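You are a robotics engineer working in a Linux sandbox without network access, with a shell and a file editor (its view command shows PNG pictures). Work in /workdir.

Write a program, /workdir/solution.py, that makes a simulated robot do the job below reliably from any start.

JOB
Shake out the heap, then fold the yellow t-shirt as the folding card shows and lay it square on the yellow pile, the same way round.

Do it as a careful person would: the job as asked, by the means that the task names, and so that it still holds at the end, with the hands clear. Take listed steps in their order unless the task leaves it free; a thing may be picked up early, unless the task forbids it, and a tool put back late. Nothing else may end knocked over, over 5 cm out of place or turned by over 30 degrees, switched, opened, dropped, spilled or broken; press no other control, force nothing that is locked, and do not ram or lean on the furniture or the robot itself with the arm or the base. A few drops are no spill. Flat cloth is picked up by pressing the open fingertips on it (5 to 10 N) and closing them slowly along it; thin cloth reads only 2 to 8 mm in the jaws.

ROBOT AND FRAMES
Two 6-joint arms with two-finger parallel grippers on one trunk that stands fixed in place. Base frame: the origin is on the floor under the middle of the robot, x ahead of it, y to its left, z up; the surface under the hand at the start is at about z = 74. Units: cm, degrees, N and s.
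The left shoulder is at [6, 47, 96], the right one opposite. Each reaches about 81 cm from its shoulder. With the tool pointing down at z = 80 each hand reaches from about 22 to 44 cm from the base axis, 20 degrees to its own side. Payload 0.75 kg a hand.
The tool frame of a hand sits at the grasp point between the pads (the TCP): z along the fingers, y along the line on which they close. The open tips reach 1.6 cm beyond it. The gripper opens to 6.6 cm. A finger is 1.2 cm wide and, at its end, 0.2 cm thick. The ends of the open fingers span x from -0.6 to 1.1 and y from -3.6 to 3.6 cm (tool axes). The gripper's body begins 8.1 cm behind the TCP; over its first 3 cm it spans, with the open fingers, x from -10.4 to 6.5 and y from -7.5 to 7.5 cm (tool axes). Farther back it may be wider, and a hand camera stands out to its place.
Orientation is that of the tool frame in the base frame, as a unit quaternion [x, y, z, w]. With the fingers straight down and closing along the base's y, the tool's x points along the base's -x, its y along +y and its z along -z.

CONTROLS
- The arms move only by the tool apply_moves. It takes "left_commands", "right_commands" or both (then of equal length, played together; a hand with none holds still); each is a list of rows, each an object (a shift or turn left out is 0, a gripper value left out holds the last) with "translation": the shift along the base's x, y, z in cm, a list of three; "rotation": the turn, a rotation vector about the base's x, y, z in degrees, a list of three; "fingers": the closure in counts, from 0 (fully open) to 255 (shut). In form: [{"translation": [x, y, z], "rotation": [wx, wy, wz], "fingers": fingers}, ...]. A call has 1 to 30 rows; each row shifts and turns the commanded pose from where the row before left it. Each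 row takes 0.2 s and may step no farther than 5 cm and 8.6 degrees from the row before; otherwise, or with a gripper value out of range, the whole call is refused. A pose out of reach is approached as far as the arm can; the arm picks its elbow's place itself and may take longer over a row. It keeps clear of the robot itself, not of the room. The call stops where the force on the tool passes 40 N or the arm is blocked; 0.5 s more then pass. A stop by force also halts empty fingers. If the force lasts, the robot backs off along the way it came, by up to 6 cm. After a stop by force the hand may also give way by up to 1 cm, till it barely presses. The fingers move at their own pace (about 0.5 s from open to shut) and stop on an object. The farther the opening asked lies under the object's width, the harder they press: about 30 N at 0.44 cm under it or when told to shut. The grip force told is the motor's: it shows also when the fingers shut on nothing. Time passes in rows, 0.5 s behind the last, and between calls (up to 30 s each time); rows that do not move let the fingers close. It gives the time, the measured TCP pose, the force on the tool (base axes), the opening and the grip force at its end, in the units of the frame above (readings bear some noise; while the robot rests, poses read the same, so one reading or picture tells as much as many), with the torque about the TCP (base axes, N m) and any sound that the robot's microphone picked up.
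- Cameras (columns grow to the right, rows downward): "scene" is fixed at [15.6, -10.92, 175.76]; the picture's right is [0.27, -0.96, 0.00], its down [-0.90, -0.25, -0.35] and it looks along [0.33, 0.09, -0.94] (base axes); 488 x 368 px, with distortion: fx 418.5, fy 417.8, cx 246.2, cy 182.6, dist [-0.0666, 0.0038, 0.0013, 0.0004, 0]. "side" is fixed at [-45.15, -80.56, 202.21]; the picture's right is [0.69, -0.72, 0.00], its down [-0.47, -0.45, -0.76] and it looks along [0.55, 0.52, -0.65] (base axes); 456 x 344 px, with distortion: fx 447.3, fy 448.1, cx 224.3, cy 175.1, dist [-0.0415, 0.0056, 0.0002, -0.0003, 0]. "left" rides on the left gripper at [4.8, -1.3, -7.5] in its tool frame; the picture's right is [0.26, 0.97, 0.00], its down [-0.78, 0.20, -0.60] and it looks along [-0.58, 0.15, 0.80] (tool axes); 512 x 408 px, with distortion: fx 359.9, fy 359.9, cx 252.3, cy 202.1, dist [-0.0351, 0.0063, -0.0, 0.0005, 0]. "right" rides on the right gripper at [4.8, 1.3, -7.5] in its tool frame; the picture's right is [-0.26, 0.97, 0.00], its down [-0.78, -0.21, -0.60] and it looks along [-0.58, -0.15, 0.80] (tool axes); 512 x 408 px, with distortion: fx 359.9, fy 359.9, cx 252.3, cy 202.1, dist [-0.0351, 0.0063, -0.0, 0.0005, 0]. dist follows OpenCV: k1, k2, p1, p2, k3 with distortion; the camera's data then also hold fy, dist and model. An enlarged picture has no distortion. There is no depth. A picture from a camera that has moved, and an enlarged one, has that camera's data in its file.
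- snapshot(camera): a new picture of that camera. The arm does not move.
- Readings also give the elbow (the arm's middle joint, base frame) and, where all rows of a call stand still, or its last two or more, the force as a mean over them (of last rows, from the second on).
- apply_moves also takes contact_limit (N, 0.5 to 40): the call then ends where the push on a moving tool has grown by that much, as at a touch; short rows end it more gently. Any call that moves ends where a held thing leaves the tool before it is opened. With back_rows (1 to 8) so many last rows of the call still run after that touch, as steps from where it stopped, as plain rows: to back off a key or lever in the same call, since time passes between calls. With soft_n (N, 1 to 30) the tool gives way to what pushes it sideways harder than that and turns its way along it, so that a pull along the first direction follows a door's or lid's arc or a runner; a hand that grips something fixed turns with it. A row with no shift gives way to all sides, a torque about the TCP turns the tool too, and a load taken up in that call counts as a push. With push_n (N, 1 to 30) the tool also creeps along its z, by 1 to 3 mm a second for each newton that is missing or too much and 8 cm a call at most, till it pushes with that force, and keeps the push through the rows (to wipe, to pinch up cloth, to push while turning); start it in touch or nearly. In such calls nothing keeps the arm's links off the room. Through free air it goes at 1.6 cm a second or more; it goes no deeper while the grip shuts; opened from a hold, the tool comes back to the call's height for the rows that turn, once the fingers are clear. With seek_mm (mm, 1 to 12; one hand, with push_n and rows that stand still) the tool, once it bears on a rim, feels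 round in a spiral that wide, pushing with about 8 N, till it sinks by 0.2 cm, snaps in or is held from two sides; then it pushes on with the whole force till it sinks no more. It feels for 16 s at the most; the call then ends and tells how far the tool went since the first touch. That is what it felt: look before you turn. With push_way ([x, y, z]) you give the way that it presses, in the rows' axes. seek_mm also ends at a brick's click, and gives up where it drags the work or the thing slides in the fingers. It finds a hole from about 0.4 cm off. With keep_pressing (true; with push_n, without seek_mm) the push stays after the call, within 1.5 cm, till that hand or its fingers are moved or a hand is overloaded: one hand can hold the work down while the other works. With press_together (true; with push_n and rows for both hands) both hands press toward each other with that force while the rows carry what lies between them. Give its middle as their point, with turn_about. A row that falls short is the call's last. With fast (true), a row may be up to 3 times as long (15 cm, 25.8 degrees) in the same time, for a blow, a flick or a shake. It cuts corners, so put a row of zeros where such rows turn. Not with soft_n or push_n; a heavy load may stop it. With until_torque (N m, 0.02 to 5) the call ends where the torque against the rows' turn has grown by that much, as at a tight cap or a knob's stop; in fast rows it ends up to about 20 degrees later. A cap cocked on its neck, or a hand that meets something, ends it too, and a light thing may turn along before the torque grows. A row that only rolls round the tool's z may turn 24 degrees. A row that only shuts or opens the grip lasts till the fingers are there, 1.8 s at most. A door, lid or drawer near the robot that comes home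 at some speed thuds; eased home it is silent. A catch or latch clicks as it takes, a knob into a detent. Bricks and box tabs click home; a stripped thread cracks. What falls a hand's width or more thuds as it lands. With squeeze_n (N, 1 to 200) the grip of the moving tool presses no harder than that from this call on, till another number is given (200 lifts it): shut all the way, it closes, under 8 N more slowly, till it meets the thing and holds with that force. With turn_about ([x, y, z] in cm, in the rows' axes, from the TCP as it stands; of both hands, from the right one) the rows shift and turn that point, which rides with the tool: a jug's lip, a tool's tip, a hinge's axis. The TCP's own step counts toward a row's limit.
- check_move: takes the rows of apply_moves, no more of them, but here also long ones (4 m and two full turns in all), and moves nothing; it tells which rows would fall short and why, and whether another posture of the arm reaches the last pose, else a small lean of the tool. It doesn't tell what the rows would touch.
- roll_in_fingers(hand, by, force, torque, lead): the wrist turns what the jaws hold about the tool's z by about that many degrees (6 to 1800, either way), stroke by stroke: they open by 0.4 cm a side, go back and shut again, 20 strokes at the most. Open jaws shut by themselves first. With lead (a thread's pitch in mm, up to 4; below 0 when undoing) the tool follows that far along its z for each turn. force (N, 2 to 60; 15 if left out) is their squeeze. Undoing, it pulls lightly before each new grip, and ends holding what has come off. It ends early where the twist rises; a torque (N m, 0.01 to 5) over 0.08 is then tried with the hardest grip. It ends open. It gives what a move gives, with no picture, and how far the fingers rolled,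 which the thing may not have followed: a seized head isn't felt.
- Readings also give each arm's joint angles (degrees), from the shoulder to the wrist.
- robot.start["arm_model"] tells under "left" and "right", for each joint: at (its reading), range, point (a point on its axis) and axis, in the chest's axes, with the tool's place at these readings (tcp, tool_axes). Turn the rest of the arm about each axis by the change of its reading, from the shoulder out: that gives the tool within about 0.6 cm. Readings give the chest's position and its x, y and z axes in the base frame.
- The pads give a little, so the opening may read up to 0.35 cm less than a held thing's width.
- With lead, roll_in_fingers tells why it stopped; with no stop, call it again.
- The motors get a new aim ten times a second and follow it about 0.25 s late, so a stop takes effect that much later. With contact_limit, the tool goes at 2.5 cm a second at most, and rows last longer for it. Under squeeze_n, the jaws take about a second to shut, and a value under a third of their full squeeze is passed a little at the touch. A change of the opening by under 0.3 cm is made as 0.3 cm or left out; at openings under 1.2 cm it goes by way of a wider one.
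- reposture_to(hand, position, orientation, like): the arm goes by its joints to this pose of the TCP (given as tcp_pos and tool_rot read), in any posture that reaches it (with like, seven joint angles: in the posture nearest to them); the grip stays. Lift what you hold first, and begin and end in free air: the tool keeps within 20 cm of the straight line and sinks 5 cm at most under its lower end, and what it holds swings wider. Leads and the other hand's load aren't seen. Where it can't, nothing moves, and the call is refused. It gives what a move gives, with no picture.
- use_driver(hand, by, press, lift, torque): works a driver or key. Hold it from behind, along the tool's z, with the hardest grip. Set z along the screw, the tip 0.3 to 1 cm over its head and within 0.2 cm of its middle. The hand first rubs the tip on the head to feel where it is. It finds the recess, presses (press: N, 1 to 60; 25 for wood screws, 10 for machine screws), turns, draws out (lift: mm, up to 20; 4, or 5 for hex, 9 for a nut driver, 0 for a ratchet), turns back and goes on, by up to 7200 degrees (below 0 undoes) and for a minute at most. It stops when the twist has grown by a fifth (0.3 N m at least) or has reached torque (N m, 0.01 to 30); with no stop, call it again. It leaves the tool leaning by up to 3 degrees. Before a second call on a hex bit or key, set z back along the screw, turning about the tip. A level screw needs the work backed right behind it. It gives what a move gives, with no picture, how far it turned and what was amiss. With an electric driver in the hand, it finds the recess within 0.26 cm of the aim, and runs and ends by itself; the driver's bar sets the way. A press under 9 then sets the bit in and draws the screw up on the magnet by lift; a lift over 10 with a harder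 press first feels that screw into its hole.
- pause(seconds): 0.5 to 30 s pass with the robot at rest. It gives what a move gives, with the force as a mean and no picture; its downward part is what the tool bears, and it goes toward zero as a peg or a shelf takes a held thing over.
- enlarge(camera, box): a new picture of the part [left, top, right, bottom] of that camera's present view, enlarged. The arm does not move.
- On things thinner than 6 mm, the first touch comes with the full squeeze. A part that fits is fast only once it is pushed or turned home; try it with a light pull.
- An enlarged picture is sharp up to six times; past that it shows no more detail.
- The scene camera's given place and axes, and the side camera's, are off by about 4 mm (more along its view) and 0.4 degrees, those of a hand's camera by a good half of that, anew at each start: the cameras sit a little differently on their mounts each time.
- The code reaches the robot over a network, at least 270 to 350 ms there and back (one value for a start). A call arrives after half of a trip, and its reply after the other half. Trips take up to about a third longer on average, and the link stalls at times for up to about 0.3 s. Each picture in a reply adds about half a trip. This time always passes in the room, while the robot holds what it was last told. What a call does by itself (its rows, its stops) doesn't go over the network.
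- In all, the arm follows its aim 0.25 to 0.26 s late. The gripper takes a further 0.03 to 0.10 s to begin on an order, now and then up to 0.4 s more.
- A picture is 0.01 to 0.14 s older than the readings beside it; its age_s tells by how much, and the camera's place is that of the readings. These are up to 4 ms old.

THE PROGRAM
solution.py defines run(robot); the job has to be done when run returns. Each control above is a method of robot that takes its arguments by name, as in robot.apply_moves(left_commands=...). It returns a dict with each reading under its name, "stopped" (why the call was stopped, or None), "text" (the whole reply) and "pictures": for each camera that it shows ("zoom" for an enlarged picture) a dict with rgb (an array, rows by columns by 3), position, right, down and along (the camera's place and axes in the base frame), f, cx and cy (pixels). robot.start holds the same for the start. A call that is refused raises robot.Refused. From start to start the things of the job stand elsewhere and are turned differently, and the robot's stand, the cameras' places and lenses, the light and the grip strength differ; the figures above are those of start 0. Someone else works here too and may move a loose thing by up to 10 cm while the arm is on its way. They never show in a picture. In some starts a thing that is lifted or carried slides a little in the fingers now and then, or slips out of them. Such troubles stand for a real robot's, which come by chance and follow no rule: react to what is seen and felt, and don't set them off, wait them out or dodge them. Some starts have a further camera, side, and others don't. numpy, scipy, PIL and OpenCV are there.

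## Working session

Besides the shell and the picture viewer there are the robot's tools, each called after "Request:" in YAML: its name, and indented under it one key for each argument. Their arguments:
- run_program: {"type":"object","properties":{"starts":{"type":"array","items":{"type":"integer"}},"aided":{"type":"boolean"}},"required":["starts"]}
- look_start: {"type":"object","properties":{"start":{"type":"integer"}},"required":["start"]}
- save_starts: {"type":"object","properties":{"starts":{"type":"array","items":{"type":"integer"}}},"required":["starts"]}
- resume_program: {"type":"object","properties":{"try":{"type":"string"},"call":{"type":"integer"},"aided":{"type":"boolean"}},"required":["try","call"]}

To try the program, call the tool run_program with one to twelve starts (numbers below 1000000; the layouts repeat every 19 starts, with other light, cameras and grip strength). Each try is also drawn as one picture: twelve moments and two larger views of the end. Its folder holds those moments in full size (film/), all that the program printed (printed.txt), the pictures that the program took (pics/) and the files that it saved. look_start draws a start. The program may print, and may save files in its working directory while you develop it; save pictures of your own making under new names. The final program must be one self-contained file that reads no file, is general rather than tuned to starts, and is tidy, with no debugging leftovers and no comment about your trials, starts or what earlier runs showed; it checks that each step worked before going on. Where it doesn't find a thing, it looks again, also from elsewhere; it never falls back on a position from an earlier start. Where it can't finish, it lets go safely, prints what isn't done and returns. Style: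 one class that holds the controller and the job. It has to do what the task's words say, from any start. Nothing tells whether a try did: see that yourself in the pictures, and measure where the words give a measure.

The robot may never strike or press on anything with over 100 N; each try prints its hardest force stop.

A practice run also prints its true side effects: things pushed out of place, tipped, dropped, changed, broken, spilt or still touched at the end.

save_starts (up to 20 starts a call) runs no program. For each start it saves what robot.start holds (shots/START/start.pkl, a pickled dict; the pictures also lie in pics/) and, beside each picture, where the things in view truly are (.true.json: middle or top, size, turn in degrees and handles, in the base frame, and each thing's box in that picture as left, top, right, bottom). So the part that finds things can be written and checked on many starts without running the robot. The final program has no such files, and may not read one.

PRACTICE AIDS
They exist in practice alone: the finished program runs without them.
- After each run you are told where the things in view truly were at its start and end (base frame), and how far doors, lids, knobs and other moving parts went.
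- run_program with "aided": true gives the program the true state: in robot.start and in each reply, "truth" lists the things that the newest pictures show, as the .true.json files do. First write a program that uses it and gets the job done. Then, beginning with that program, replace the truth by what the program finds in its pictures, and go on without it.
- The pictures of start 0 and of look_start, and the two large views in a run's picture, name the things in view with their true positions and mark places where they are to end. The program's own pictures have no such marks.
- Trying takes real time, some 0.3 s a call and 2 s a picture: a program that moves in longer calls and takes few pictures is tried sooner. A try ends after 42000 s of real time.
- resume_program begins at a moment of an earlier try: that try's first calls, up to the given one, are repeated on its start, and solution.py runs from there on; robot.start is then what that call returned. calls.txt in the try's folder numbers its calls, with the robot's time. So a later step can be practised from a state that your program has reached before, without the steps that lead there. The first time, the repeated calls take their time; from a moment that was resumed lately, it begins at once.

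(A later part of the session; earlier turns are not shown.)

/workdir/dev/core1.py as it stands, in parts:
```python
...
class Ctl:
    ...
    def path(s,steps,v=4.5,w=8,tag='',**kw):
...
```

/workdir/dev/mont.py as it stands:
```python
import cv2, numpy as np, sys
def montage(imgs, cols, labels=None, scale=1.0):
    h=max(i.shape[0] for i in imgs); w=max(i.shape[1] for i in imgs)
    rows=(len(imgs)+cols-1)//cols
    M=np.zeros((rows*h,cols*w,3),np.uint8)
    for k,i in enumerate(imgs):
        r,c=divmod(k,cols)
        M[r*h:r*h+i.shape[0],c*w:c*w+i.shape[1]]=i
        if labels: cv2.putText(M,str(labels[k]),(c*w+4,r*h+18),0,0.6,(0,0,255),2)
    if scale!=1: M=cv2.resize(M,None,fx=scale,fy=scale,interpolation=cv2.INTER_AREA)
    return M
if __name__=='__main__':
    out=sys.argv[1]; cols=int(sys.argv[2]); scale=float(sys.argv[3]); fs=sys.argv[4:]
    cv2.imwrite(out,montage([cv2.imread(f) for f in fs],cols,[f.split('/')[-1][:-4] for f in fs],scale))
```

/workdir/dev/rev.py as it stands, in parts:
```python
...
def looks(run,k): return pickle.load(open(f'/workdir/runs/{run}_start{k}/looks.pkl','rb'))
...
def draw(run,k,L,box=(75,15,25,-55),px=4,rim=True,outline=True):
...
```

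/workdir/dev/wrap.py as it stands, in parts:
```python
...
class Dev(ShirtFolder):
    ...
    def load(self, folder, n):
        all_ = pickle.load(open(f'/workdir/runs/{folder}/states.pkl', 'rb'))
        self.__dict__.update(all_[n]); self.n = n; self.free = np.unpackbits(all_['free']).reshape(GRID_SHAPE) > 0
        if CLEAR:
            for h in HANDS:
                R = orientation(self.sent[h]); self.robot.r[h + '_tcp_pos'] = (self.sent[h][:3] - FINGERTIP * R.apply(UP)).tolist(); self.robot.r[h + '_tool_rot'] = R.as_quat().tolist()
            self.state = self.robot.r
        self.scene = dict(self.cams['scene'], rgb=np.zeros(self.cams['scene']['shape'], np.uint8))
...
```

View /workdir/tmp/a.png

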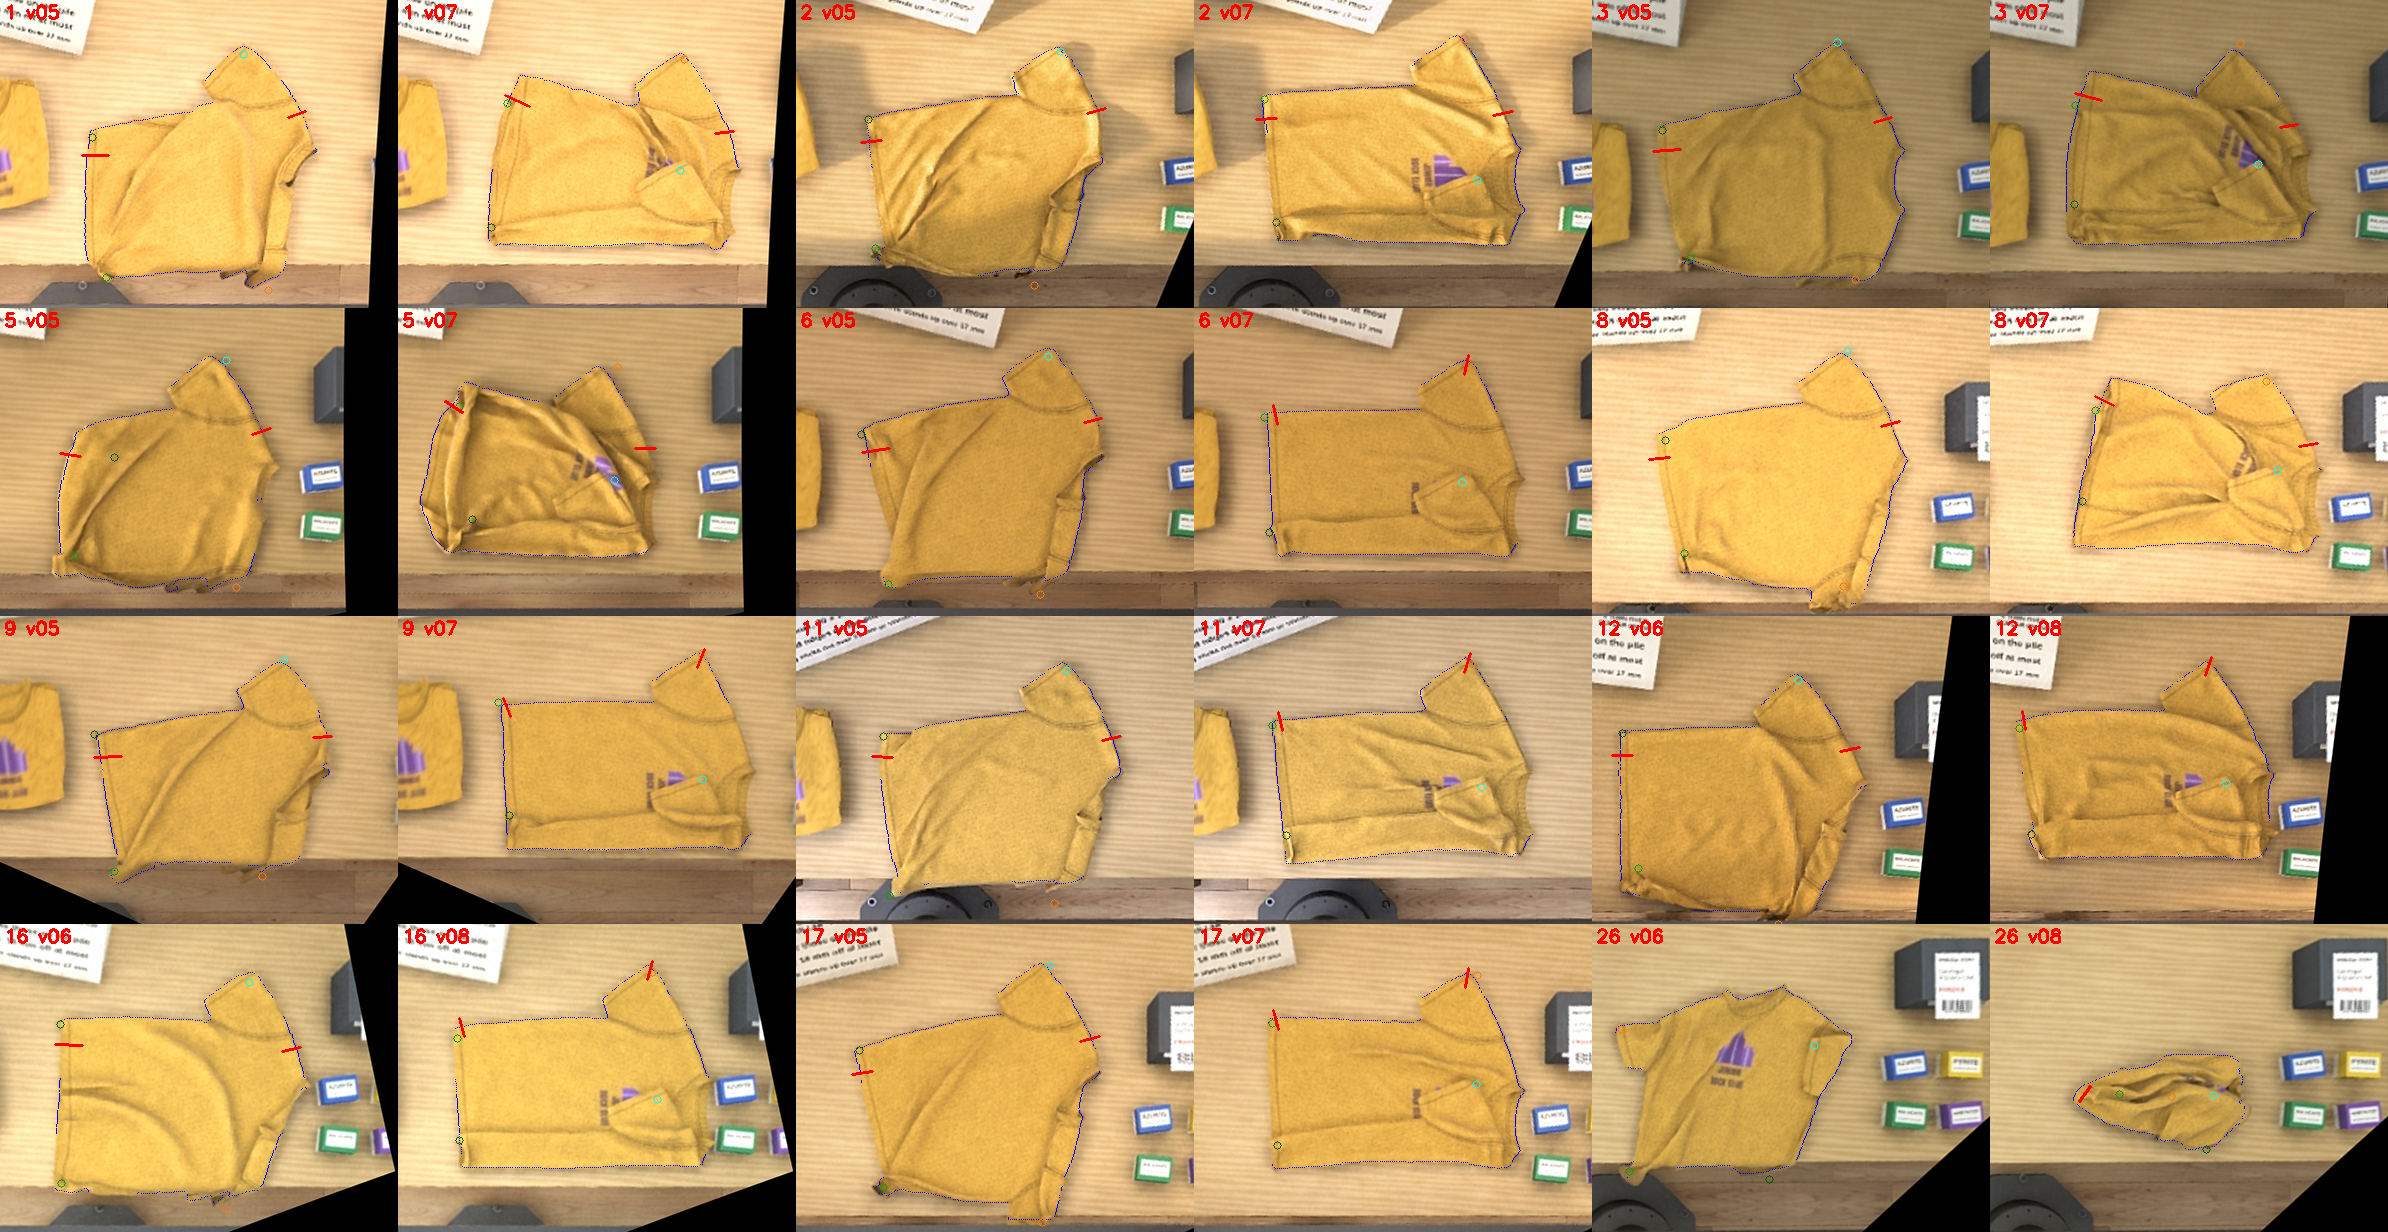

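```bash
cd /workdir; ls runs/039_start3 runs/039_start3/film; grep -E 'look' runs/039_start{3,6,2}/log.txt | sed -E 's/T \[\[.*\]\] neck/ neck/' | cut -c1-170 | head -50; for k in $(seq 0 37); do python - <<E
import pickle
s=pickle.load(open('/workdir/shots/$k/start.pkl','rb')); print($k,'side' in s['pictures'],end='; ')
E
done
```

```text
runs/039_start3:
calls.txt
film
film.png
log.txt
looks.pkl
pics
printed.txt
solution.py
states.pkl
v01_survey.png
v02_take_loose_corner.png
v03_hang_and_trail.png
v04_hang_and_drape.png
v05_spread_out.png
v06_turn_over.png
v07_turn_over.png
v08_turn_over.png
v09_turn_over.png
v10_turn_over.png
v11_turn_over.png
v12_turn_over.png
v13_turn_over.png
v14_turn_over.png
v15_turn_over.png
v16_turn_over.png
v17_turn_over.png
v18_turn_over.png
v19_turn_over.png
v20_turn_over.png
v21_turn_over.png
v22_start.png

runs/039_start3/film:
00_0s.png
01_20s.png
02_55s.png
03_76s.png
04_108s.png
05_139s.png
06_181s.png
07_216s.png
08_258s.png
09_293s.png
10_343s.png
11_344s.png
runs/039_start3/log.txt:  look v01_survey 2  neck [47.1, -6.7, 81.6] open 0.17 top 84.3 pile [39.6, 22.9, 1.5]
runs/039_start3/log.txt:  look v02_take_loose_corner 51  neck [47.1, -6.7, 81.6] open 0.17 top 84.3 pile [39.6, 22.9, 1.0]
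runs/039_start3/log.txt:  look v03_hang_and_trail 57  neck [46.8, -33.6, 74.2] open 0.29 top 91.0 pile [39.6, 22.9, 1.5]
runs/039_start3/log.txt:  look v04_hang_and_drape 65  neck [37.6, -35.1, 74.2] open 0.47 top 79.1 pile [39.6, 22.9, 1.5]
runs/039_start3/log.txt:  look v05_spread_out 74  neck [42.5, -37.7, 74.2] open 0.83 top 78.0 pile [39.6, 22.9, 1.0]
runs/039_start3/log.txt:  look v06_turn_over 79  neck [41.6, -40.4, 74.2] open 0.75 top 77.1 pile [39.6, 22.9, 1.0]
runs/039_start3/log.txt:  look v07_turn_over 83  neck [41.6, -40.3, 74.2] open 0.76 top 77.1 pile [39.6, 22.9, 1.5]
runs/039_start3/log.txt:  look v08_turn_over 88  neck [39.2, -41.0, 74.8] open 0.66 top 78.3 pile [39.6, 22.9, 1.5]
runs/039_start3/log.txt:  look v09_turn_over 92  neck [38.8, -40.7, 74.2] open 0.68 top 78.3 pile [39.6, 22.9, 1.5]
runs/039_start3/log.txt:  look v10_turn_over 97  neck [38.9, -40.8, 74.6] open 0.65 top 78.4 pile [39.6, 22.9, 1.5]
runs/039_start3/log.txt:  look v11_turn_over 101  neck [38.8, -40.7, 74.2] open 0.65 top 77.4 pile [39.6, 22.9, 1.5]
runs/039_start3/log.txt:  look v12_turn_over 106  neck [37.7, -41.5, 75.7] open 0.63 top 77.7 pile [39.6, 22.9, 1.5]
runs/039_start3/log.txt:  look v13_turn_over 110  neck [37.7, -41.6, 74.9] open 0.64 top 77.5 pile [39.6, 22.9, 1.0]
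runs/039_start3/log.txt:  look v14_turn_over 115  neck [38.0, -40.5, 74.2] open 0.64 top 77.5 pile [39.6, 22.9, 1.0]
runs/039_start3/log.txt:  look v15_turn_over 119  neck [37.9, -40.3, 74.2] open 0.66 top 77.0 pile [39.6, 22.9, 1.5]
runs/039_start3/log.txt:  look v16_turn_over 124  neck [39.7, -41.2, 75.3] open 0.65 top 77.5 pile [39.6, 22.9, 1.5]
runs/039_start3/log.txt:  look v17_turn_over 128  neck [40.3, -41.4, 74.4] open 0.67 top 77.3 pile [39.6, 22.9, 1.5]
runs/039_start3/log.txt:  look v18_turn_over 133  neck [37.1, -41.0, 74.2] open 0.62 top 77.7 pile [39.6, 22.9, 1.5]
runs/039_start3/log.txt:  look v19_turn_over 137  neck [37.0, -40.7, 74.2] open 0.63 top 77.3 pile [39.6, 22.9, 1.0]
runs/039_start3/log.txt:  look v20_turn_over 142  neck [39.2, -41.1, 74.2] open 0.62 top 78.3 pile [39.6, 22.9, 1.0]
runs/039_start3/log.txt:  look v21_turn_over 146  neck [39.4, -41.4, 74.2] open 0.64 top 78.3 pile [39.6, 22.9, 1.0]
runs/039_start3/log.txt:  look v22_start 147  neck [39.4, -41.4, 74.2] open 0.64 top 78.3 pile [39.6, 22.9, 1.0]
runs/039_start6/log.txt:  look v01_survey 2  neck [49.0, -4.1, 81.6] open 0.17 top 84.3 pile [43.9, 25.3, -1.0]
runs/039_start6/log.txt:  look v02_take_loose_corner 49  neck [49.0, -4.1, 81.6] open 0.17 top 84.3 pile [43.9, 25.3, -1.0]
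runs/039_start6/log.txt:  look v03_hang_and_trail 55  neck [32.1, -27.7, 75.0] open 0.33 top 90.1 pile [43.9, 25.3, -1.0]
runs/039_start6/log.txt:  look v04_hang_and_drape 63  neck [38.7, -34.8, 74.2] open 0.51 top 79.5 pile [43.9, 25.3, -1.0]
runs/039_start6/log.txt:  look v05_spread_out 72  neck [42.5, -31.5, 76.1] open 0.77 top 77.3 pile [43.9, 25.3, -1.0]
runs/039_start6/log.txt:  look v06_turn_over 77  neck [36.8, -40.3, 74.5] open 0.73 top 78.5 pile [43.9, 25.3, -1.0]
runs/039_start6/log.txt:  look v07_turn_over 81  neck [36.4, -39.8, 74.2] open 0.74 top 76.6 pile [43.9, 25.3, -1.0]
runs/039_start6/log.txt:  look v08_fold_far_side 87  neck [37.3, -40.1, 74.2] open 0.73 top 76.6 pile [43.9, 25.3, -1.0]
runs/039_start6/log.txt:  look v09_fold_far_side 92  neck [38.5, -40.3, 74.2] open 0.74 top 76.7 pile [43.9, 25.3, -1.0]
runs/039_start6/log.txt:  look v10_fold_far_side 96  neck [39.1, -40.4, 74.2] open 0.51 top 80.1 pile [43.9, 25.3, -1.0]
runs/039_start6/log.txt:  look v11_fold_far_side 100  neck [39.1, -40.4, 74.2] open 0.51 top 76.9 pile [43.9, 25.3, -1.5]
runs/039_start6/log.txt:  look v12_fold_hem 106  neck [38.8, -40.1, 74.2] open 0.5 top 76.8 pile [44.0, 25.3, -1.0]
runs/039_start6/log.txt:  look v13_fold_hem 110  neck [38.8, -13.4, 74.2] open 0.42 top 96.0 pile [44.0, 25.3, -1.0]
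runs/039_start6/log.txt:  look v14_fold_hem 114  neck [38.8, -13.4, 74.2] open 0.27 top 79.1 pile [44.0, 25.3, -1.0]
runs/039_start6/log.txt:  look v15_fetch_pile 119  neck [38.8, -13.4, 74.2] open 0.27 top 79.1 pile [35.3, 26.1, -6.0]
runs/039_start6/log.txt:  look v16_stack 136  neck [44.8, 25.9, 78.9] open 0.27 top 82.5 pile [35.3, 26.1, -6.0]
runs/039_start6/log.txt:  look v17_start 139  neck [44.8, 25.9, 78.9] open 0.27 top 82.5 pile [35.3, 26.1, -6.0]
runs/039_start2/log.txt:  look v01_survey 2  neck [44.8, -2.2, 81.6] open 0.17 top 84.3 pile [50.8, 27.8, 14.5]
runs/039_start2/log.txt:  look v02_take_loose_corner 53  neck [44.8, -2.2, 81.6] open 0.17 top 84.3 pile [50.8, 27.8, 14.5]
runs/039_start2/log.txt:  look v03_hang_and_trail 59  neck [39.6, -31.5, 74.2] open 0.26 top 90.7 pile [50.9, 27.8, 14.0]
runs/039_start2/log.txt:  look v04_hang_and_drape 67  neck [37.3, -37.3, 74.2] open 0.48 top 78.8 pile [50.9, 27.8, 14.0]
runs/039_start2/log.txt:  look v05_spread_out 76  neck [41.3, -31.2, 76.4] open 0.76 top 78.1 pile [50.9, 27.8, 14.0]
runs/039_start2/log.txt:  look v06_turn_over 81  neck [41.0, -41.1, 74.2] open 0.78 top 77.4 pile [50.9, 27.8, 14.0]
runs/039_start2/log.txt:  look v07_turn_over 85  neck [41.0, -41.1, 74.2] open 0.79 top 76.7 pile [50.9, 27.8, 14.5]
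runs/039_start2/log.txt:  look v08_turn_over 90  neck [39.3, -41.8, 75.0] open 0.75 top 77.7 pile [50.9, 27.8, 14.5]
runs/039_start2/log.txt:  look v09_turn_over 94  neck [39.4, -42.0, 74.2] open 0.75 top 76.5 pile [50.9, 27.8, 14.0]
runs/039_start2/log.txt:  look v10_fold_far_side 99  neck [40.6, -42.0, 74.2] open 0.55 top 79.8 pile [50.9, 27.8, 14.0]
runs/039_start2/log.txt:  look v11_fold_far_side 103  neck [40.6, -42.0, 74.2] open 0.53 top 78.0 pile [50.9, 27.8, 14.0]
0 True; 1 True; 2 True; 3 True; 4 True; 5 True; 6 True; 7 True; 8 True; 9 True; 10 True; 11 True; 12 True; 13 True; 14 True; 15 True; 16 True; 17 True; 18 True; 19 True; 20 True; 21 True; 22 True; 23 True; 24 True; 25 True; 26 True; 27 True; 28 True; 29 True; 30 True; 31 True; 32 True; 33 True; 34 True; 35 True; 36 True; 37 True; 
```

```bash
cd /workdir; for k in 1 3 8 6 9; do echo "### $k"; awk '/== turn_over/{c++} c==1' runs/039_start$k/log.txt | grep -E '^\[|^     [lr]' | cut -c1-130 | head -14; done
```

```text
### 1
[80] turn_over 10r wall 1782 t 150.9  left joints allow a turn about the tool's z of: [220.0, -120.0] | right joints allow a turn 
     l [45.9, 2.7, 75.7, 2.3, -4.8, 1.8] err [0.1, 0.5, -0.4] F [-1.9, 1.6, 1.2] w 4.96 q [50, 58, 0, 51, -1, 64, 52]
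     r [53.3, -36.1, 76.5, -1.9, 5.5, 17.8] err [-0.2, -0.2, 0.4] F [0.8, -0.6, 0.9] w 3.51 q [12, 40, 0, 84, 5, 56, -8]
[81] turn_over 6r push wall 1824 t 153.5  left joints allow a turn about the tool's z of: [220.0, -120.0] | right joints allow a t
     l [46.1, 1.8, 73.9, 3.5, -6.5, 1.8] err [0.4, 0.2, -1.2] F [-0.1, 0.8, 5.3] w 0.23 q [50, 60, 0, 50, 0, 60, 52]
     r [53.5, -36.5, 74.0, -2.1, 5.6, 17.6] err [-0.2, -0.7, -0.3] F [-2.4, -2.1, 7.5] w 0.23 q [12, 44, 0, 84, 5, 54, -9]
[82] turn_over 12r wall 1905 t 156.8  left joints allow a turn about the tool's z of: [210.0, -130.0] | right joints allow a turn 
     l [61.5, 0.3, 115.2, 53.3, -48.3, 1.3] err [0.5, -0.8, -3.0] F [0.1, 0.2, -2.2] w 0.23 q [41, 34, 0, 48, 4, 24, 40]
     r [74.2, -38.4, 115.6, 60.0, 11.1, 18.6] err [0.9, 0.2, -2.6] F [3.4, 1.0, -1.0] w 0.23 q [8, 30, 0, 46, 2, 43, -11]
[83] turn_over 18r wall 2008 t 161.6  left joints allow a turn about the tool's z of: [240.0, -100.0] | right joints allow a turn 
     l [30.9, 1.7, 74.7, 0.2, 1.1, 1.5] err [0.1, 0.5, -1.0] F [2.2, -3.1, -1.0] w 0.21 q [64, 47, 0, 75, -3, 57, 67]
     r [31.2, -41.0, 76.5, 0.0, 1.1, 18.1] err [0.4, -0.4, 0.8] F [0.2, 0.2, 1.0] w 0.23 q [15, 11, 0, 140, 0, 28, -3]
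[85] turn_over 6r push wall 2100 t 165.1  left joints allow a turn about the tool's z of: [240.0, -100.0] | right joints allow a t
     l [31.1, 1.3, 75.1, 0.3, 0.5, 1.7] err [0.3, 0.7, -1.1] F [-1.0, 1.5, 0.4] w 4.47 q [64, 47, 0, 74, -3, 57, 67]
### 3
[75] turn_over 10r wall 1911 t 142.6  left joints allow a turn about the tool's z of: [220.0, -120.0] | right joints allow a turn 
     l [46.2, 6.2, 76.2, 0.8, -5.3, 4.9] err [-0.4, 0.3, 0.1] F [-1.9, 1.4, 0.8] w 5.0 q [44, 57, 0, 52, 1, 67, 49]
     r [52.6, -34.8, 76.4, -2.0, 5.5, 16.7] err [0.2, -0.0, 0.3] F [0.5, 0.9, 0.6] w 3.23 q [13, 42, 0, 82, 4, 55, -6]
[76] turn_over 6r push wall 2048 t 149.5  left joints allow a turn about the tool's z of: [220.0, -120.0] | right joints allow a t
     l [46.8, 5.8, 73.8, 1.7, -6.6, 4.7] err [-0.3, 0.1, -0.8] F [-3.2, 2.6, 9.3] w 0.27 q [44, 60, 0, 51, 1, 64, 48]
     r [52.7, -35.1, 74.1, -1.1, 5.5, 16.5] err [0.4, -0.2, -0.4] F [-0.1, 0.5, 8.4] w 0.41 q [13, 44, 0, 82, 4, 51, -6]
[77] turn_over 12r wall 2120 t 152.7  left joints allow a turn about the tool's z of: [220.0, -130.0] | right joints allow a turn 
     l [61.1, 2.7, 115.1, 56.3, -45.8, 4.0] err [0.1, -0.9, -3.1] F [1.2, -0.6, -1.0] w 0.24 q [39, 33, 0, 50, 0, 24, 43]
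     r [74.2, -36.0, 115.7, 65.9, 12.2, 17.9] err [0.9, 0.7, -2.5] F [0.6, 2.1, -0.9] w 0.2 q [9, 33, 0, 46, 3, 31, -11]
[78] turn_over 19r wall 2218 t 157.5  left joints allow a turn about the tool's z of: [240.0, -100.0] | right joints allow a turn 
     l [30.4, 4.4, 74.8, -0.2, 0.9, 4.6] err [-0.3, 1.0, -0.9] F [2.5, -3.4, -1.7] w 0.24 q [60, 45, 0, 79, -3, 57, 66]
     r [31.3, -38.5, 76.2, 0.1, 0.6, 17.1] err [0.4, -0.2, 0.5] F [0.1, 0.1, -0.1] w 0.2 q [19, 13, 0, 137, -1, 27, 3]
[80] turn_over 6r push wall 2282 t 160.8  left joints allow a turn about the tool's z of: [240.0, -100.0] | right joints allow a t
     l [30.8, 3.7, 74.9, 0.1, 0.5, 4.7] err [-0.3, 1.2, -1.2] F [-2.1, 2.6, 0.9] w 4.56 q [60, 46, 0, 76, -3, 58, 67]
### 8
[73] turn_over 10r wall 1830 t 139.1  left joints allow a turn about the tool's z of: [220.0, -120.0] | right joints allow a turn 
     l [46.4, 7.4, 76.0, 0.8, -4.9, 4.6] err [-0.3, -0.1, -0.1] F [0.7, -0.4, 1.8] w 3.82 q [44, 56, 0, 54, 0, 66, 49]
     r [53.1, -36.0, 76.4, -1.6, 6.2, 13.6] err [0.0, 0.2, 0.3] F [-1.3, 1.1, 1.2] w 3.6 q [8, 42, 0, 82, 10, 57, -11]
[74] turn_over 10r push wall 1886 t 141.9  left joints allow a turn about the tool's z of: [220.0, -120.0] | right joints allow a 
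     l [47.3, 5.6, 74.0, 3.4, -7.1, 4.9] err [0.1, 0.5, -0.8] F [-2.7, 4.6, 5.7] w 0.16 q [45, 60, 0, 51, 0, 62, 50]
     r [53.0, -35.0, 74.3, -1.1, 5.9, 12.9] err [0.5, -1.0, -0.1] F [1.2, -2.3, 8.3] w 0.2 q [10, 44, 0, 82, 10, 54, -9]
[75] turn_over 12r wall 1962 t 145.2  left joints allow a turn about the tool's z of: [220.0, -130.0] | right joints allow a turn 
     l [61.4, 2.8, 115.4, 56.7, -45.9, 4.7] err [0.4, -0.8, -2.8] F [-0.3, 0.0, -1.4] w 0.16 q [40, 34, 0, 48, -2, 26, 45]
     r [74.1, -35.3, 115.7, 65.3, 11.5, 14.4] err [0.8, 0.5, -2.5] F [3.9, 0.9, -0.6] w 0.2 q [8, 32, 0, 47, 6, 35, -9]
[76] turn_over 18r wall 2054 t 149.8  left joints allow a turn about the tool's z of: [240.0, -100.0] | right joints allow a turn 
     l [30.3, 4.0, 75.1, -0.2, 1.6, 4.2] err [-0.4, 0.4, -0.6] F [1.9, -4.4, -1.5] w 0.16 q [61, 46, 0, 76, -4, 60, 67]
     r [31.2, -38.0, 76.3, 0.0, 1.2, 13.9] err [0.4, -0.1, 0.6] F [0.9, -0.1, 0.2] w 0.2 q [16, 13, 0, 138, 5, 29, -3]
[78] turn_over 6r push wall 2128 t 152.8  left joints allow a turn about the tool's z of: [240.0, -100.0] | right joints allow a t
     l [30.8, 3.2, 75.3, 0.8, 0.2, 4.5] err [-0.4, 0.1, -0.5] F [-0.8, 0.6, 1.5] w 4.46 q [61, 46, 0, 75, -4, 58, 68]
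### 6
[73] turn_over 10r wall 2149 t 149.7  left joints allow a turn about the tool's z of: [220.0, -120.0] | right joints allow a turn 
     l [48.2, 5.6, 75.9, 0.7, -4.8, 8.6] err [-0.0, 0.6, -0.2] F [-2.9, 3.4, 0.7] w 5.0 q [44, 58, 0, 51, 2, 67, 52]
     r [53.2, -36.3, 76.7, -1.3, 5.9, 11.6] err [-0.5, -0.4, 0.6] F [0.7, 0.5, 1.0] w 3.5 q [10, 40, 0, 85, 9, 55, -6]
[74] turn_over 6r push wall 2236 t 153.6  left joints allow a turn about the tool's z of: [220.0, -120.0] | right joints allow a t
     l [48.7, 4.6, 74.1, 2.5, -6.9, 8.5] err [0.4, 0.2, -0.8] F [-0.7, 2.6, 9.1] w 0.31 q [44, 60, 0, 51, 2, 62, 52]
     r [53.5, -35.9, 74.3, -1.6, 5.7, 11.8] err [-0.8, -0.4, 0.2] F [-4.0, -1.2, 8.3] w 0.24 q [11, 43, 0, 84, 9, 53, -6]
[75] turn_over 12r wall 2309 t 157.0  left joints allow a turn about the tool's z of: [220.0, -130.0] | right joints allow a turn 
     l [61.5, 2.8, 114.8, 52.3, -42.9, 7.9] err [0.5, -0.6, -3.4] F [0.2, -0.2, -2.0] w 0.31 q [39, 32, 0, 50, 1, 30, 46]
     r [73.5, -35.7, 115.8, 61.4, 12.0, 12.7] err [0.3, 0.6, -2.4] F [-0.7, -0.9, -2.1] w 0.24 q [9, 29, 0, 48, 3, 40, -5]
[76] turn_over 18r wall 2398 t 161.6  left joints allow a turn about the tool's z of: [240.0, -100.0] | right joints allow a turn 
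     l [30.7, 4.0, 74.7, 0.4, 0.6, 8.0] err [-0.1, 0.5, -1.0] F [2.2, -3.6, -0.8] w 0.31 q [61, 43, 0, 83, -2, 54, 70]
     r [30.6, -38.4, 76.7, 0.1, 1.0, 11.9] err [-0.2, -0.2, 1.0] F [0.6, 0.4, 1.2] w 0.24 q [19, 10, 0, 140, 4, 29, 4]
[78] turn_over 6r push wall 2482 t 165.1  left joints allow a turn about the tool's z of: [240.0, -100.0] | right joints allow a t
     l [30.9, 3.6, 75.0, 0.6, 0.0, 8.3] err [-0.1, 0.6, -1.3] F [-1.6, 1.8, 0.0] w 4.49 q [61, 43, 0, 82, -2, 54, 70]
### 9
[73] turn_over 11r wall 1835 t 135.0  left joints allow a turn about the tool's z of: [230.0, -110.0] | right joints allow a turn 
     l [47.9, 0.5, 75.6, 19.3, -5.8, 1.6] err [-0.6, 0.8, -0.5] F [-4.1, 3.8, 0.4] w 4.99 q [51, 58, 0, 54, -14, 52, 60]
     r [52.2, -40.8, 76.7, 0.1, 5.8, 3.2] err [-0.1, -0.2, 0.6] F [0.1, 0.2, 0.5] w 3.5 q [5, 37, 0, 91, 8, 48, -3]
[74] turn_over 6r push wall 1891 t 138.1  left joints allow a turn about the tool's z of: [230.0, -110.0] | right joints allow a t
     l [48.8, -0.7, 74.6, 21.5, -8.4, 1.8] err [-0.3, 0.4, -0.6] F [-3.1, 3.6, 7.3] w 0.24 q [51, 60, 0, 52, -15, 48, 61]
     r [52.4, -41.0, 74.2, 0.1, 5.5, 3.1] err [-0.0, -0.6, 0.1] F [-0.4, -1.9, 8.1] w 0.22 q [5, 40, 0, 91, 8, 45, -4]
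[75] turn_over 12r wall 1963 t 141.3  left joints allow a turn about the tool's z of: [220.0, -130.0] | right joints allow a turn 
     l [60.9, -2.0, 116.0, 59.4, -51.9, 1.2] err [-0.1, -0.6, -2.2] F [-1.8, 1.4, -2.1] w 0.22 q [41, 37, 0, 45, -2, 18, 44]
     r [76.0, -39.7, 116.3, 71.3, 7.7, 4.5] err [0.2, 0.6, -1.9] F [-3.1, 0.7, -1.0] w 0.22 q [5, 33, 0, 49, 5, 22, -3]
[76] turn_over 19r wall 2072 t 146.1  left joints allow a turn about the tool's z of: [230.0, -110.0] | right joints allow a turn 
     l [32.9, -1.1, 75.6, 0.2, 0.1, 1.9] err [-0.4, 0.3, -0.1] F [2.1, -2.7, 0.6] w 0.22 q [60, 53, 0, 60, 0, 66, 62]
     r [33.3, -43.2, 76.4, 0.1, 0.8, 3.9] err [0.0, -0.2, 0.7] F [1.0, -0.2, -0.8] w 0.22 q [8, 13, 0, 137, 3, 26, 1]
[78] turn_over 6r push wall 2143 t 148.9  left joints allow a turn about the tool's z of: [230.0, -110.0] | right joints allow a t
     l [33.1, -1.3, 74.6, 0.4, -0.3, 1.9] err [-0.6, 0.5, -0.7] F [-1.8, 4.0, 1.5] w 4.46 q [60, 55, 0, 60, 0, 65, 62]
```

```bash
cd /workdir; cat > tmp/t1.py <<'E'
import sys; sys.path.insert(0,'/workdir/dev')
from rev import *
ims=[];lab=[]
for k in (6,16,17):
    for tag in ('far*scene','hem*scene','hang*side','laid*side','stack*scene','stack*side'):
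        f=sorted(glob.glob(f'runs/039_start{k}/z_{tag}.png'))[0]; im=cv2.imread(f); s=390/max(im.shape[:2]); ims.append(cv2.resize(im,None,fx=s,fy=s,interpolation=cv2.INTER_AREA)); lab.append(f'{k} {tag}')
for k in (2,9,12):
    for tag in ('far*scene','hem*scene'):
        f=sorted(glob.glob(f'runs/039_start{k}/z_{tag}.png'))[0]; im=cv2.imread(f); s=390/max(im.shape[:2]); ims.append(cv2.resize(im,None,fx=s,fy=s,interpolation=cv2.INTER_AREA)); lab.append(f'{k} {tag}')
cv2.imwrite('/workdir/tmp/a.png',montage(ims,6,lab,1))
E
python tmp/t1.py; grep TRUTH runs/039_start{6,16,17}/log.txt | cut -c1-900
```

```text
runs/039_start6/log.txt:  TRUTH [{'name': 'yellow t-shirt', 'centre': [33.6, 27.2, 79.5], 'corners': [[23.0, 19.4, 80.1], [44.4, 15.6, 79.4], [45.8, 37.7, 78.8], [24.3, 38.4, 80.4]], 'top_z': 82.5, 'own_corners': [[45.1, 19.2, 79.2], [45.3, 30.9, 79.6], [34.2, 22.7, 80.3], [33.7, 30.9, 78.6]], 'lies_open': 0.27, 'neck': [44.8, 25.9, 78.9]}]
runs/039_start16/log.txt:  TRUTH [{'name': 'yellow t-shirt', 'centre': [37.1, 24.2, 79.5], 'corners': [[27.2, 35.1, 78.3], [27.6, 14.4, 80.1], [49.2, 13.7, 79.5], [49.6, 33.5, 78.3]], 'top_z': 82.6, 'own_corners': [[48.8, 18.9, 79.2], [48.2, 26.3, 78.8], [37.3, 21.7, 79.2], [38.4, 27.3, 78.6]], 'lies_open': 0.27, 'neck': [47.7, 23.7, 78.7]}]
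runs/039_start16/log.txt:  TRUTH [{'name': 'yellow t-shirt', 'centre': [44.7, 31.8, 79.4], 'corners': [[34.3, 42.3, 78.3], [35.5, 21.6, 80.2], [57.2, 21.7, 79.5], [56.8, 41.5, 78.3]], 'top_z': 82.7, 'own_corners': [[56.6, 26.9, 79.1], [55.7, 34.3, 78.9], [45.0, 29.3, 79.2], [45.9, 34.9, 78.6]], 'lies_open': 0.28, 'neck': [55.3, 31.7, 78.7]}]
runs/039_start17/log.txt:  TRUTH [{'name': 'yellow t-shirt', 'centre': [36.2, 22.9, 79.5], 'corners': [[25.3, 13.9, 79.8], [47.6, 12.9, 78.6], [49.6, 32.2, 78.9], [27.5, 34.7, 78.8]], 'top_z': 82.6, 'own_corners': [[47.1, 18.6, 79.9], [48.6, 26.5, 78.9], [37.8, 18.2, 79.4], [37.4, 25.1, 78.9]], 'lies_open': 0.27, 'neck': [45.9, 22.4, 78.7]}]
runs/039_start17/log.txt:  TRUTH [{'name': 'yellow t-shirt', 'centre': [37.0, 35.4, 79.5], 'corners': [[26.7, 25.7, 79.8], [49.1, 26.2, 78.6], [49.8, 45.5, 78.9], [27.5, 46.6, 78.8]], 'top_z': 82.6, 'own_corners': [[48.1, 31.9, 79.9], [49.1, 39.8, 78.9], [38.9, 30.8, 79.4], [38.0, 37.7, 78.9]], 'lies_open': 0.27, 'neck': [46.7, 35.5, 78.7]}, {'name': 'folded yellow t-shirt', 'centre': [38.0, 35.2, 77.1], 'size': [21.5, 24.4, 2.1], 'yaw': -89.0, 'tilt': 0, 'foot_top_z': [76.1, 78.1]}, {'name': 'folded yellow t-shirt', 'centre': [38.8, 34.9, 75.0], 'size': [21.5, 24.4, 2.1], 'yaw': -91.0, 'tilt': 0, 'foot_top_z': [73.8, 76.2]}]
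```

View /workdir/tmp/a.png

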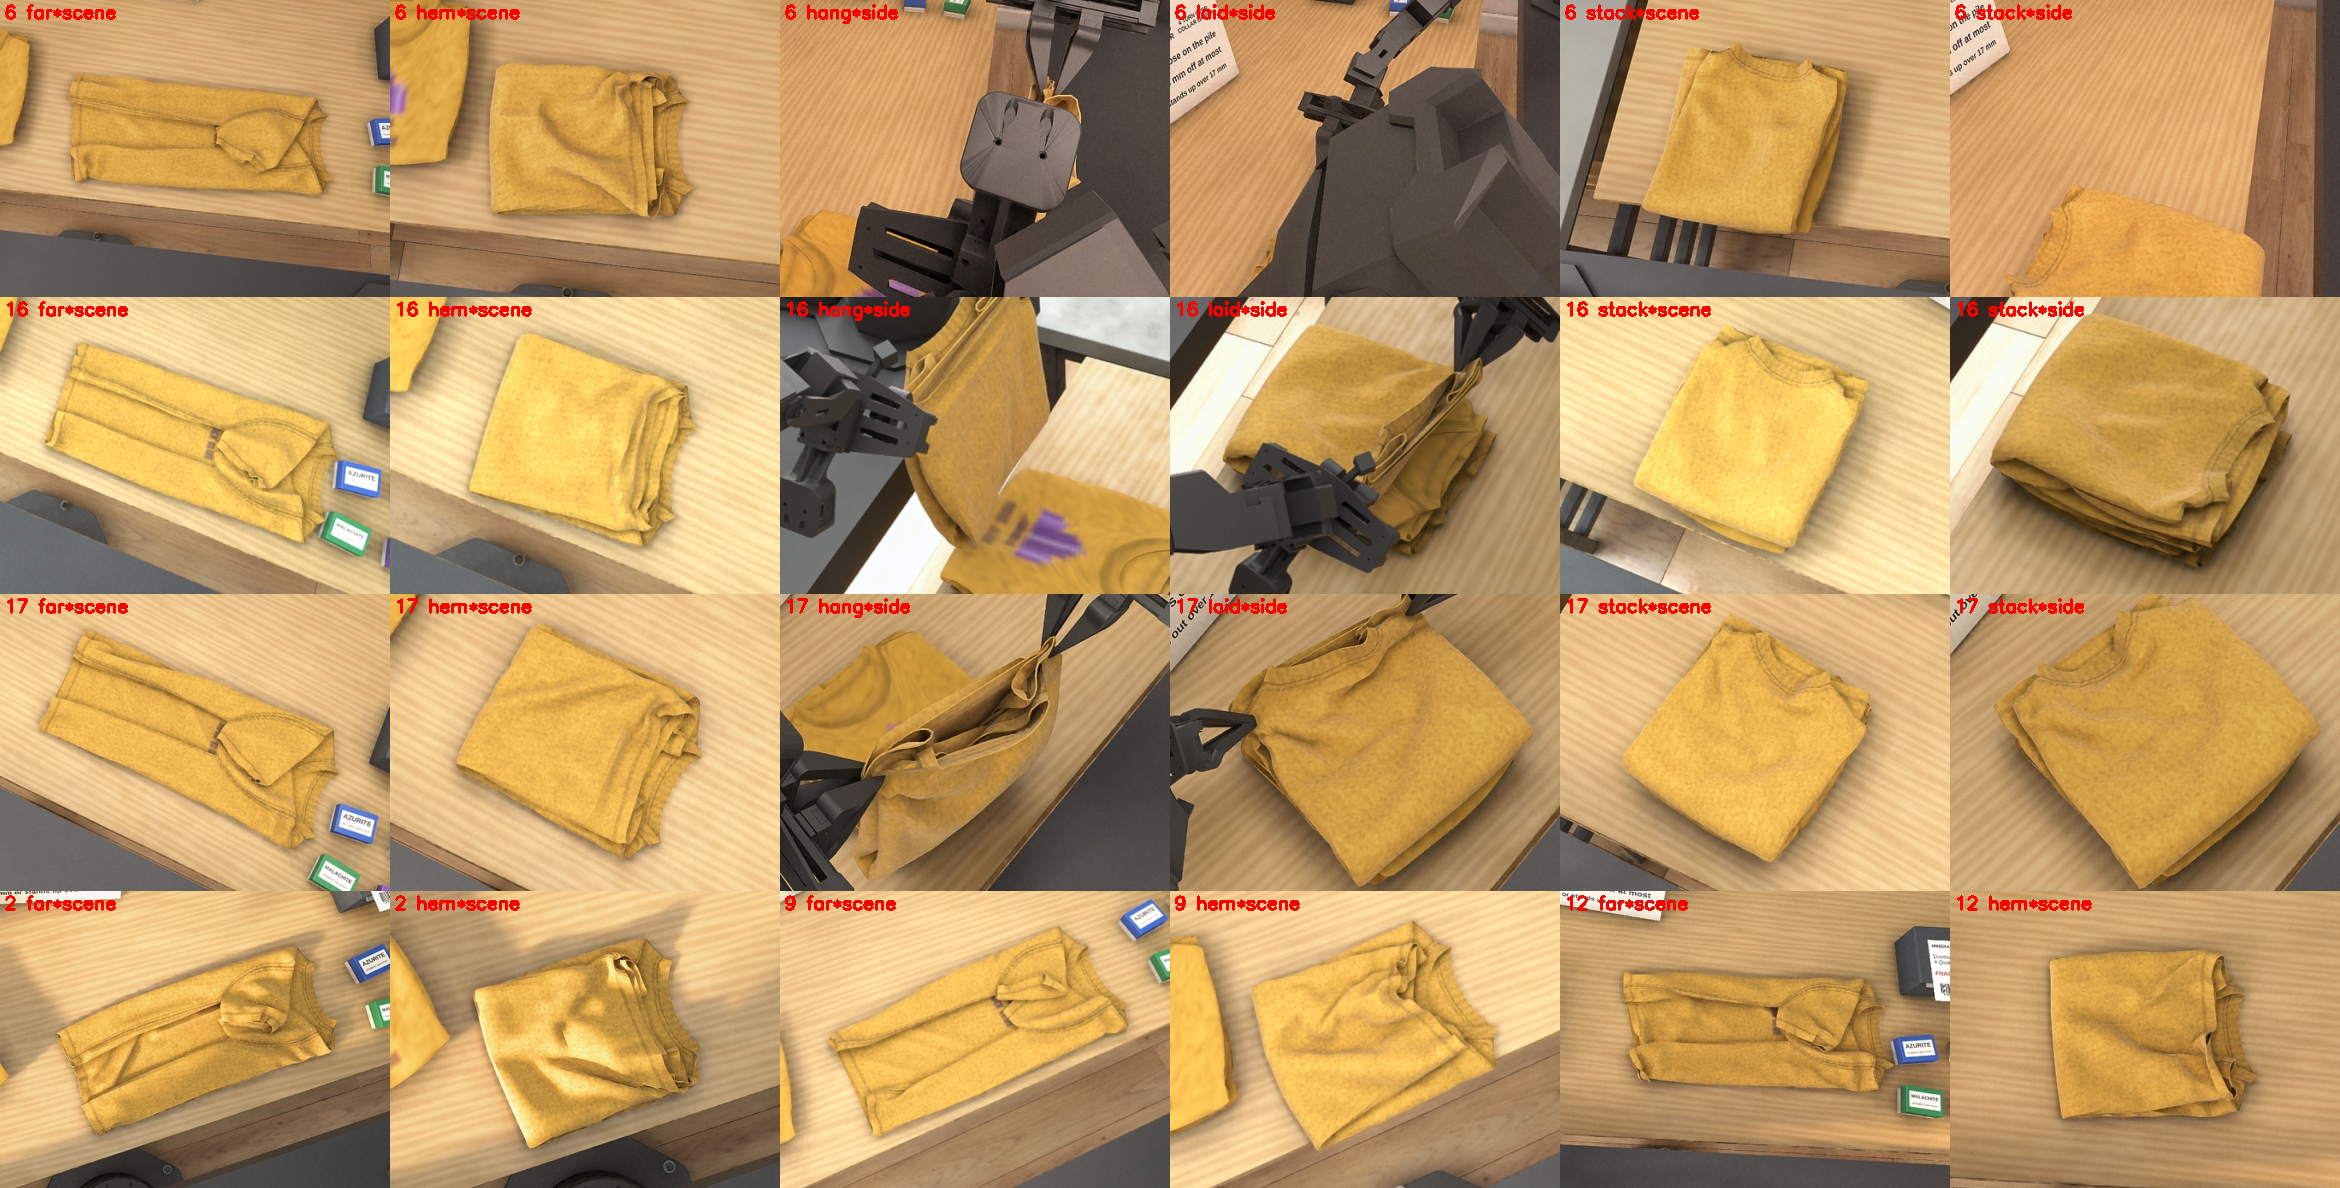

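```bash
cd /workdir; for k in 6 9 11 26; do echo "### $k"; grep -B9 'EXPECT a hand did not' runs/039_start$k/log.txt | sed -E "s/left joints allow.*//; s/right joints allow.*//; s/T \[\[.*\]\] neck/ neck/" | cut -c1-210; done
```

```text
### 6
     r [19.0, -65.5, 103.9, 0.5, 1.3, -54.0] err [-1.0, 0.5, -0.1] F [-0.8, 0.2, -1.1] w 3.2 q [-55, -25, 0, 116, 3, 90, -1]
  look v16_stack 136  neck [44.8, 25.9, 78.9] open 0.27 top 82.5 pile [35.3, 26.1, -6.0]
  TRUTH [{'name': 'yellow t-shirt', 'centre': [33.6, 27.2, 79.5], 'corners': [[23.0, 19.4, 80.1], [44.4, 15.6, 79.4], [45.8, 37.7, 78.8], [24.3, 38.4, 80.4]], 'top_z': 82.5, 'own_corners': [[45.1, 19.2, 79.2], 
== return_pile call 136 wall 4859 t 292.2
  push [-6.0, 8.0, 4.0, 0.0] left [20.1, 26.6, 75.1, 4.0, -0.4, -186.0]
[137] return_pile 16r wall 4863 t 298.2  left hand out of reach, approached as far as the arm can: row 16 (row 16: the arm would meet the robot's body; short by 3.6 cm and 0.0 degrees) | 
     l [20.2, 27.6, 80.2, 3.1, 1.2, -186.1] err [0.2, 1.0, 4.1] F [1.0, -1.2, 1.3] w 6.6 q [58, 0, 0, 145, -7, 34, -122]
[138] return_pile 11r wall 4864 t 299.3  left hand out of reach, approached as far as the arm can: row 1 (row 1: the arm would meet the robot's body; short by 3.1 cm and 1.0 degrees) | 
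     l [20.2, 27.6, 80.0, 3.2, 1.2, -186.0] err [-7.7, 2.6, 7.1] F [0.3, -0.6, 0.4] w 6.6 q [58, 0, 0, 145, -7, 34, -122]
!! EXPECT a hand did not get where it was sent
### 9
     r [22.1, -64.2, 103.7, 0.9, 0.2, -58.1] err [2.2, 1.8, -0.3] F [-1.4, 1.1, -1.2] w 3.24 q [-48, -24, 0, 115, 2, 85, 10]
  look v17_stack 127  neck [36.9, -11.1, 74.3] open 0.28 top 80.1 pile [39.7, 23.6, -3.0]
  pinch {'left': [32.0, -9.2, 74.0, 21.7, -7.2, -47.1], 'right': [46.2, -8.8, 74.0, -5.8, 5.5, 46.6]} [6.4, 6.4]
[128] stack 11r wall 3633 t 267.0  
     l [30.0, -10.3, 77.3, 21.4, -8.0, -45.6] err [0.3, 1.1, -0.5] F [-0.4, 4.7, 1.0] w 6.36 q [73, 57, 0, 53, -21, 58, 36]
     r [50.4, -9.7, 77.8, -6.6, 6.6, 41.9] err [1.9, 1.3, 0.0] F [0.2, -0.1, 0.9] w 6.36 q [37, 61, 0, 41, 11, 76, -7]
[129] stack 10r push wall 3716 t 270.4  
     l [31.7, -10.1, 74.8, 21.4, -8.8, -46.5] err [-0.7, -0.3, -2.1] F [-1.2, -3.8, 8.3] w 0.36 q [71, 60, 0, 52, -21, 54, 35]
     r [48.1, -10.9, 74.2, -5.3, 6.7, 39.7] err [4.6, -1.4, -2.2] F [7.1, -4.6, 8.6] w 0.0 q [38, 56, 0, 58, 10, 62, -7]
!! EXPECT a hand did not get where it was sent
### 11
[118] fold_hem 15r wall 3249 t 228.1  right hand out of reach, approached as far as the arm can: row 14 (row 14: joint 6 at its end (1 is at the shoulder); short by 1.5 cm and 1.0 degrees) | 
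     l [44.8, -5.9, 79.9, 10.1, -23.4, 7.2] err [-0.3, 2.0, 1.9] F [-1.1, 1.2, 0.4] w 0.54 q [54, 56, 0, 50, 2, 50, 60]
     r [28.8, -7.0, 81.4, 3.9, 27.9, 193.2] err [-0.6, 2.3, 3.4] F [1.4, 0.8, 0.2] w 0.37 q [53, 20, 0, 116, 41, 23, -176]
[119] fold_hem 6r wall 3299 t 230.3  
     l [43.5, -3.6, 86.9, 8.1, -21.3, 7.0] err [-0.5, 2.0, 0.1] F [-0.8, 0.5, -1.1] w 3.23 q [54, 47, 0, 54, 2, 59, 60]
     r [27.9, -10.1, 89.1, 3.3, 26.6, 193.3] err [-1.0, 2.0, 2.4] F [0.0, -0.1, -1.2] w 3.16 q [51, 7, 0, 118, 28, 35, -163]
[120] fold_hem 15r wall 3303 t 234.3  
     l [19.4, 62.6, 106.8, -3.2, 0.2, 46.5] err [-0.4, 1.1, 2.8] F [-1.5, -1.2, -1.4] w 3.23 q [-43, -27, 0, 112, -9, 98, 2]
     r [19.5, -63.1, 107.6, 1.3, 0.4, -55.1] err [-0.5, 2.8, 3.6] F [-1.0, 1.5, -1.5] w 3.16 q [-53, -28, 0, 111, 5, 98, 3]
!! EXPECT a hand did not get where it was sent
### 26
[106] start 12r wall 3411 t 226.0  
     r [43.3, 10.0, 79.5, 11.4, 27.8, 63.1] err [0.7, 0.8, 3.4] F [-4.6, -7.6, 19.9] w 3.45 q [54, 59, 0, 48, 10, 43, -14]
[107] start 6r push wall 3608 t 232.8  
     r [42.4, 8.4, 74.5, 10.5, 24.9, 64.1] err [0.6, -0.1, 2.0] F [1.2, 0.1, 7.3] w 0.25 q [55, 61, 0, 53, 9, 39, -15]
  widths [0.25] {'right': [-0.2, -0.8]} gap 16.3
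== spread_out call 107 wall 3608 t 232.8
[108] spread_out 13r wall 3692 t 236.5  
     l [53.1, 7.0, 129.8, 53.0, -46.0, -179.6] err [-1.0, -3.0, -1.3] F [1.0, -8.6, 2.0] w 0.3 q [40, 19, 0, 42, 3, 47, -140]
     r [51.4, -17.5, 135.2, 54.4, 39.8, 68.1] err [0.3, 3.7, -2.5] F [-0.2, 8.4, -3.2] w 0.25 q [31, 9, 0, 43, 6, 60, -37]
!! EXPECT a hand did not get where it was sent
```

```bash
cd /workdir; cat > tmp/t1.py <<'E'
import sys; sys.path.insert(0,'/workdir/dev')
from rev import *
ims=[];lab=[]
for k in (2,11,12,26):
    Ls=looks('039',k); i=[j for j,L in enumerate(Ls) if 'take_loose' in L['name']]
    i=[j for j in i if j>5][0]
    for L in Ls[i:i+8]:
        ims.append(draw('039',k,L,box=(80,12,25,-60),px=3.4,outline=False)); lab.append(f"{k} {L['name'][:16]}")
    while len(ims)%8: ims.append(ims[-1]*0); lab.append('')
cv2.imwrite('/workdir/tmp/a.png',montage(ims,8,lab,1))
E
python tmp/t1.py
```

```text
(no output)
```

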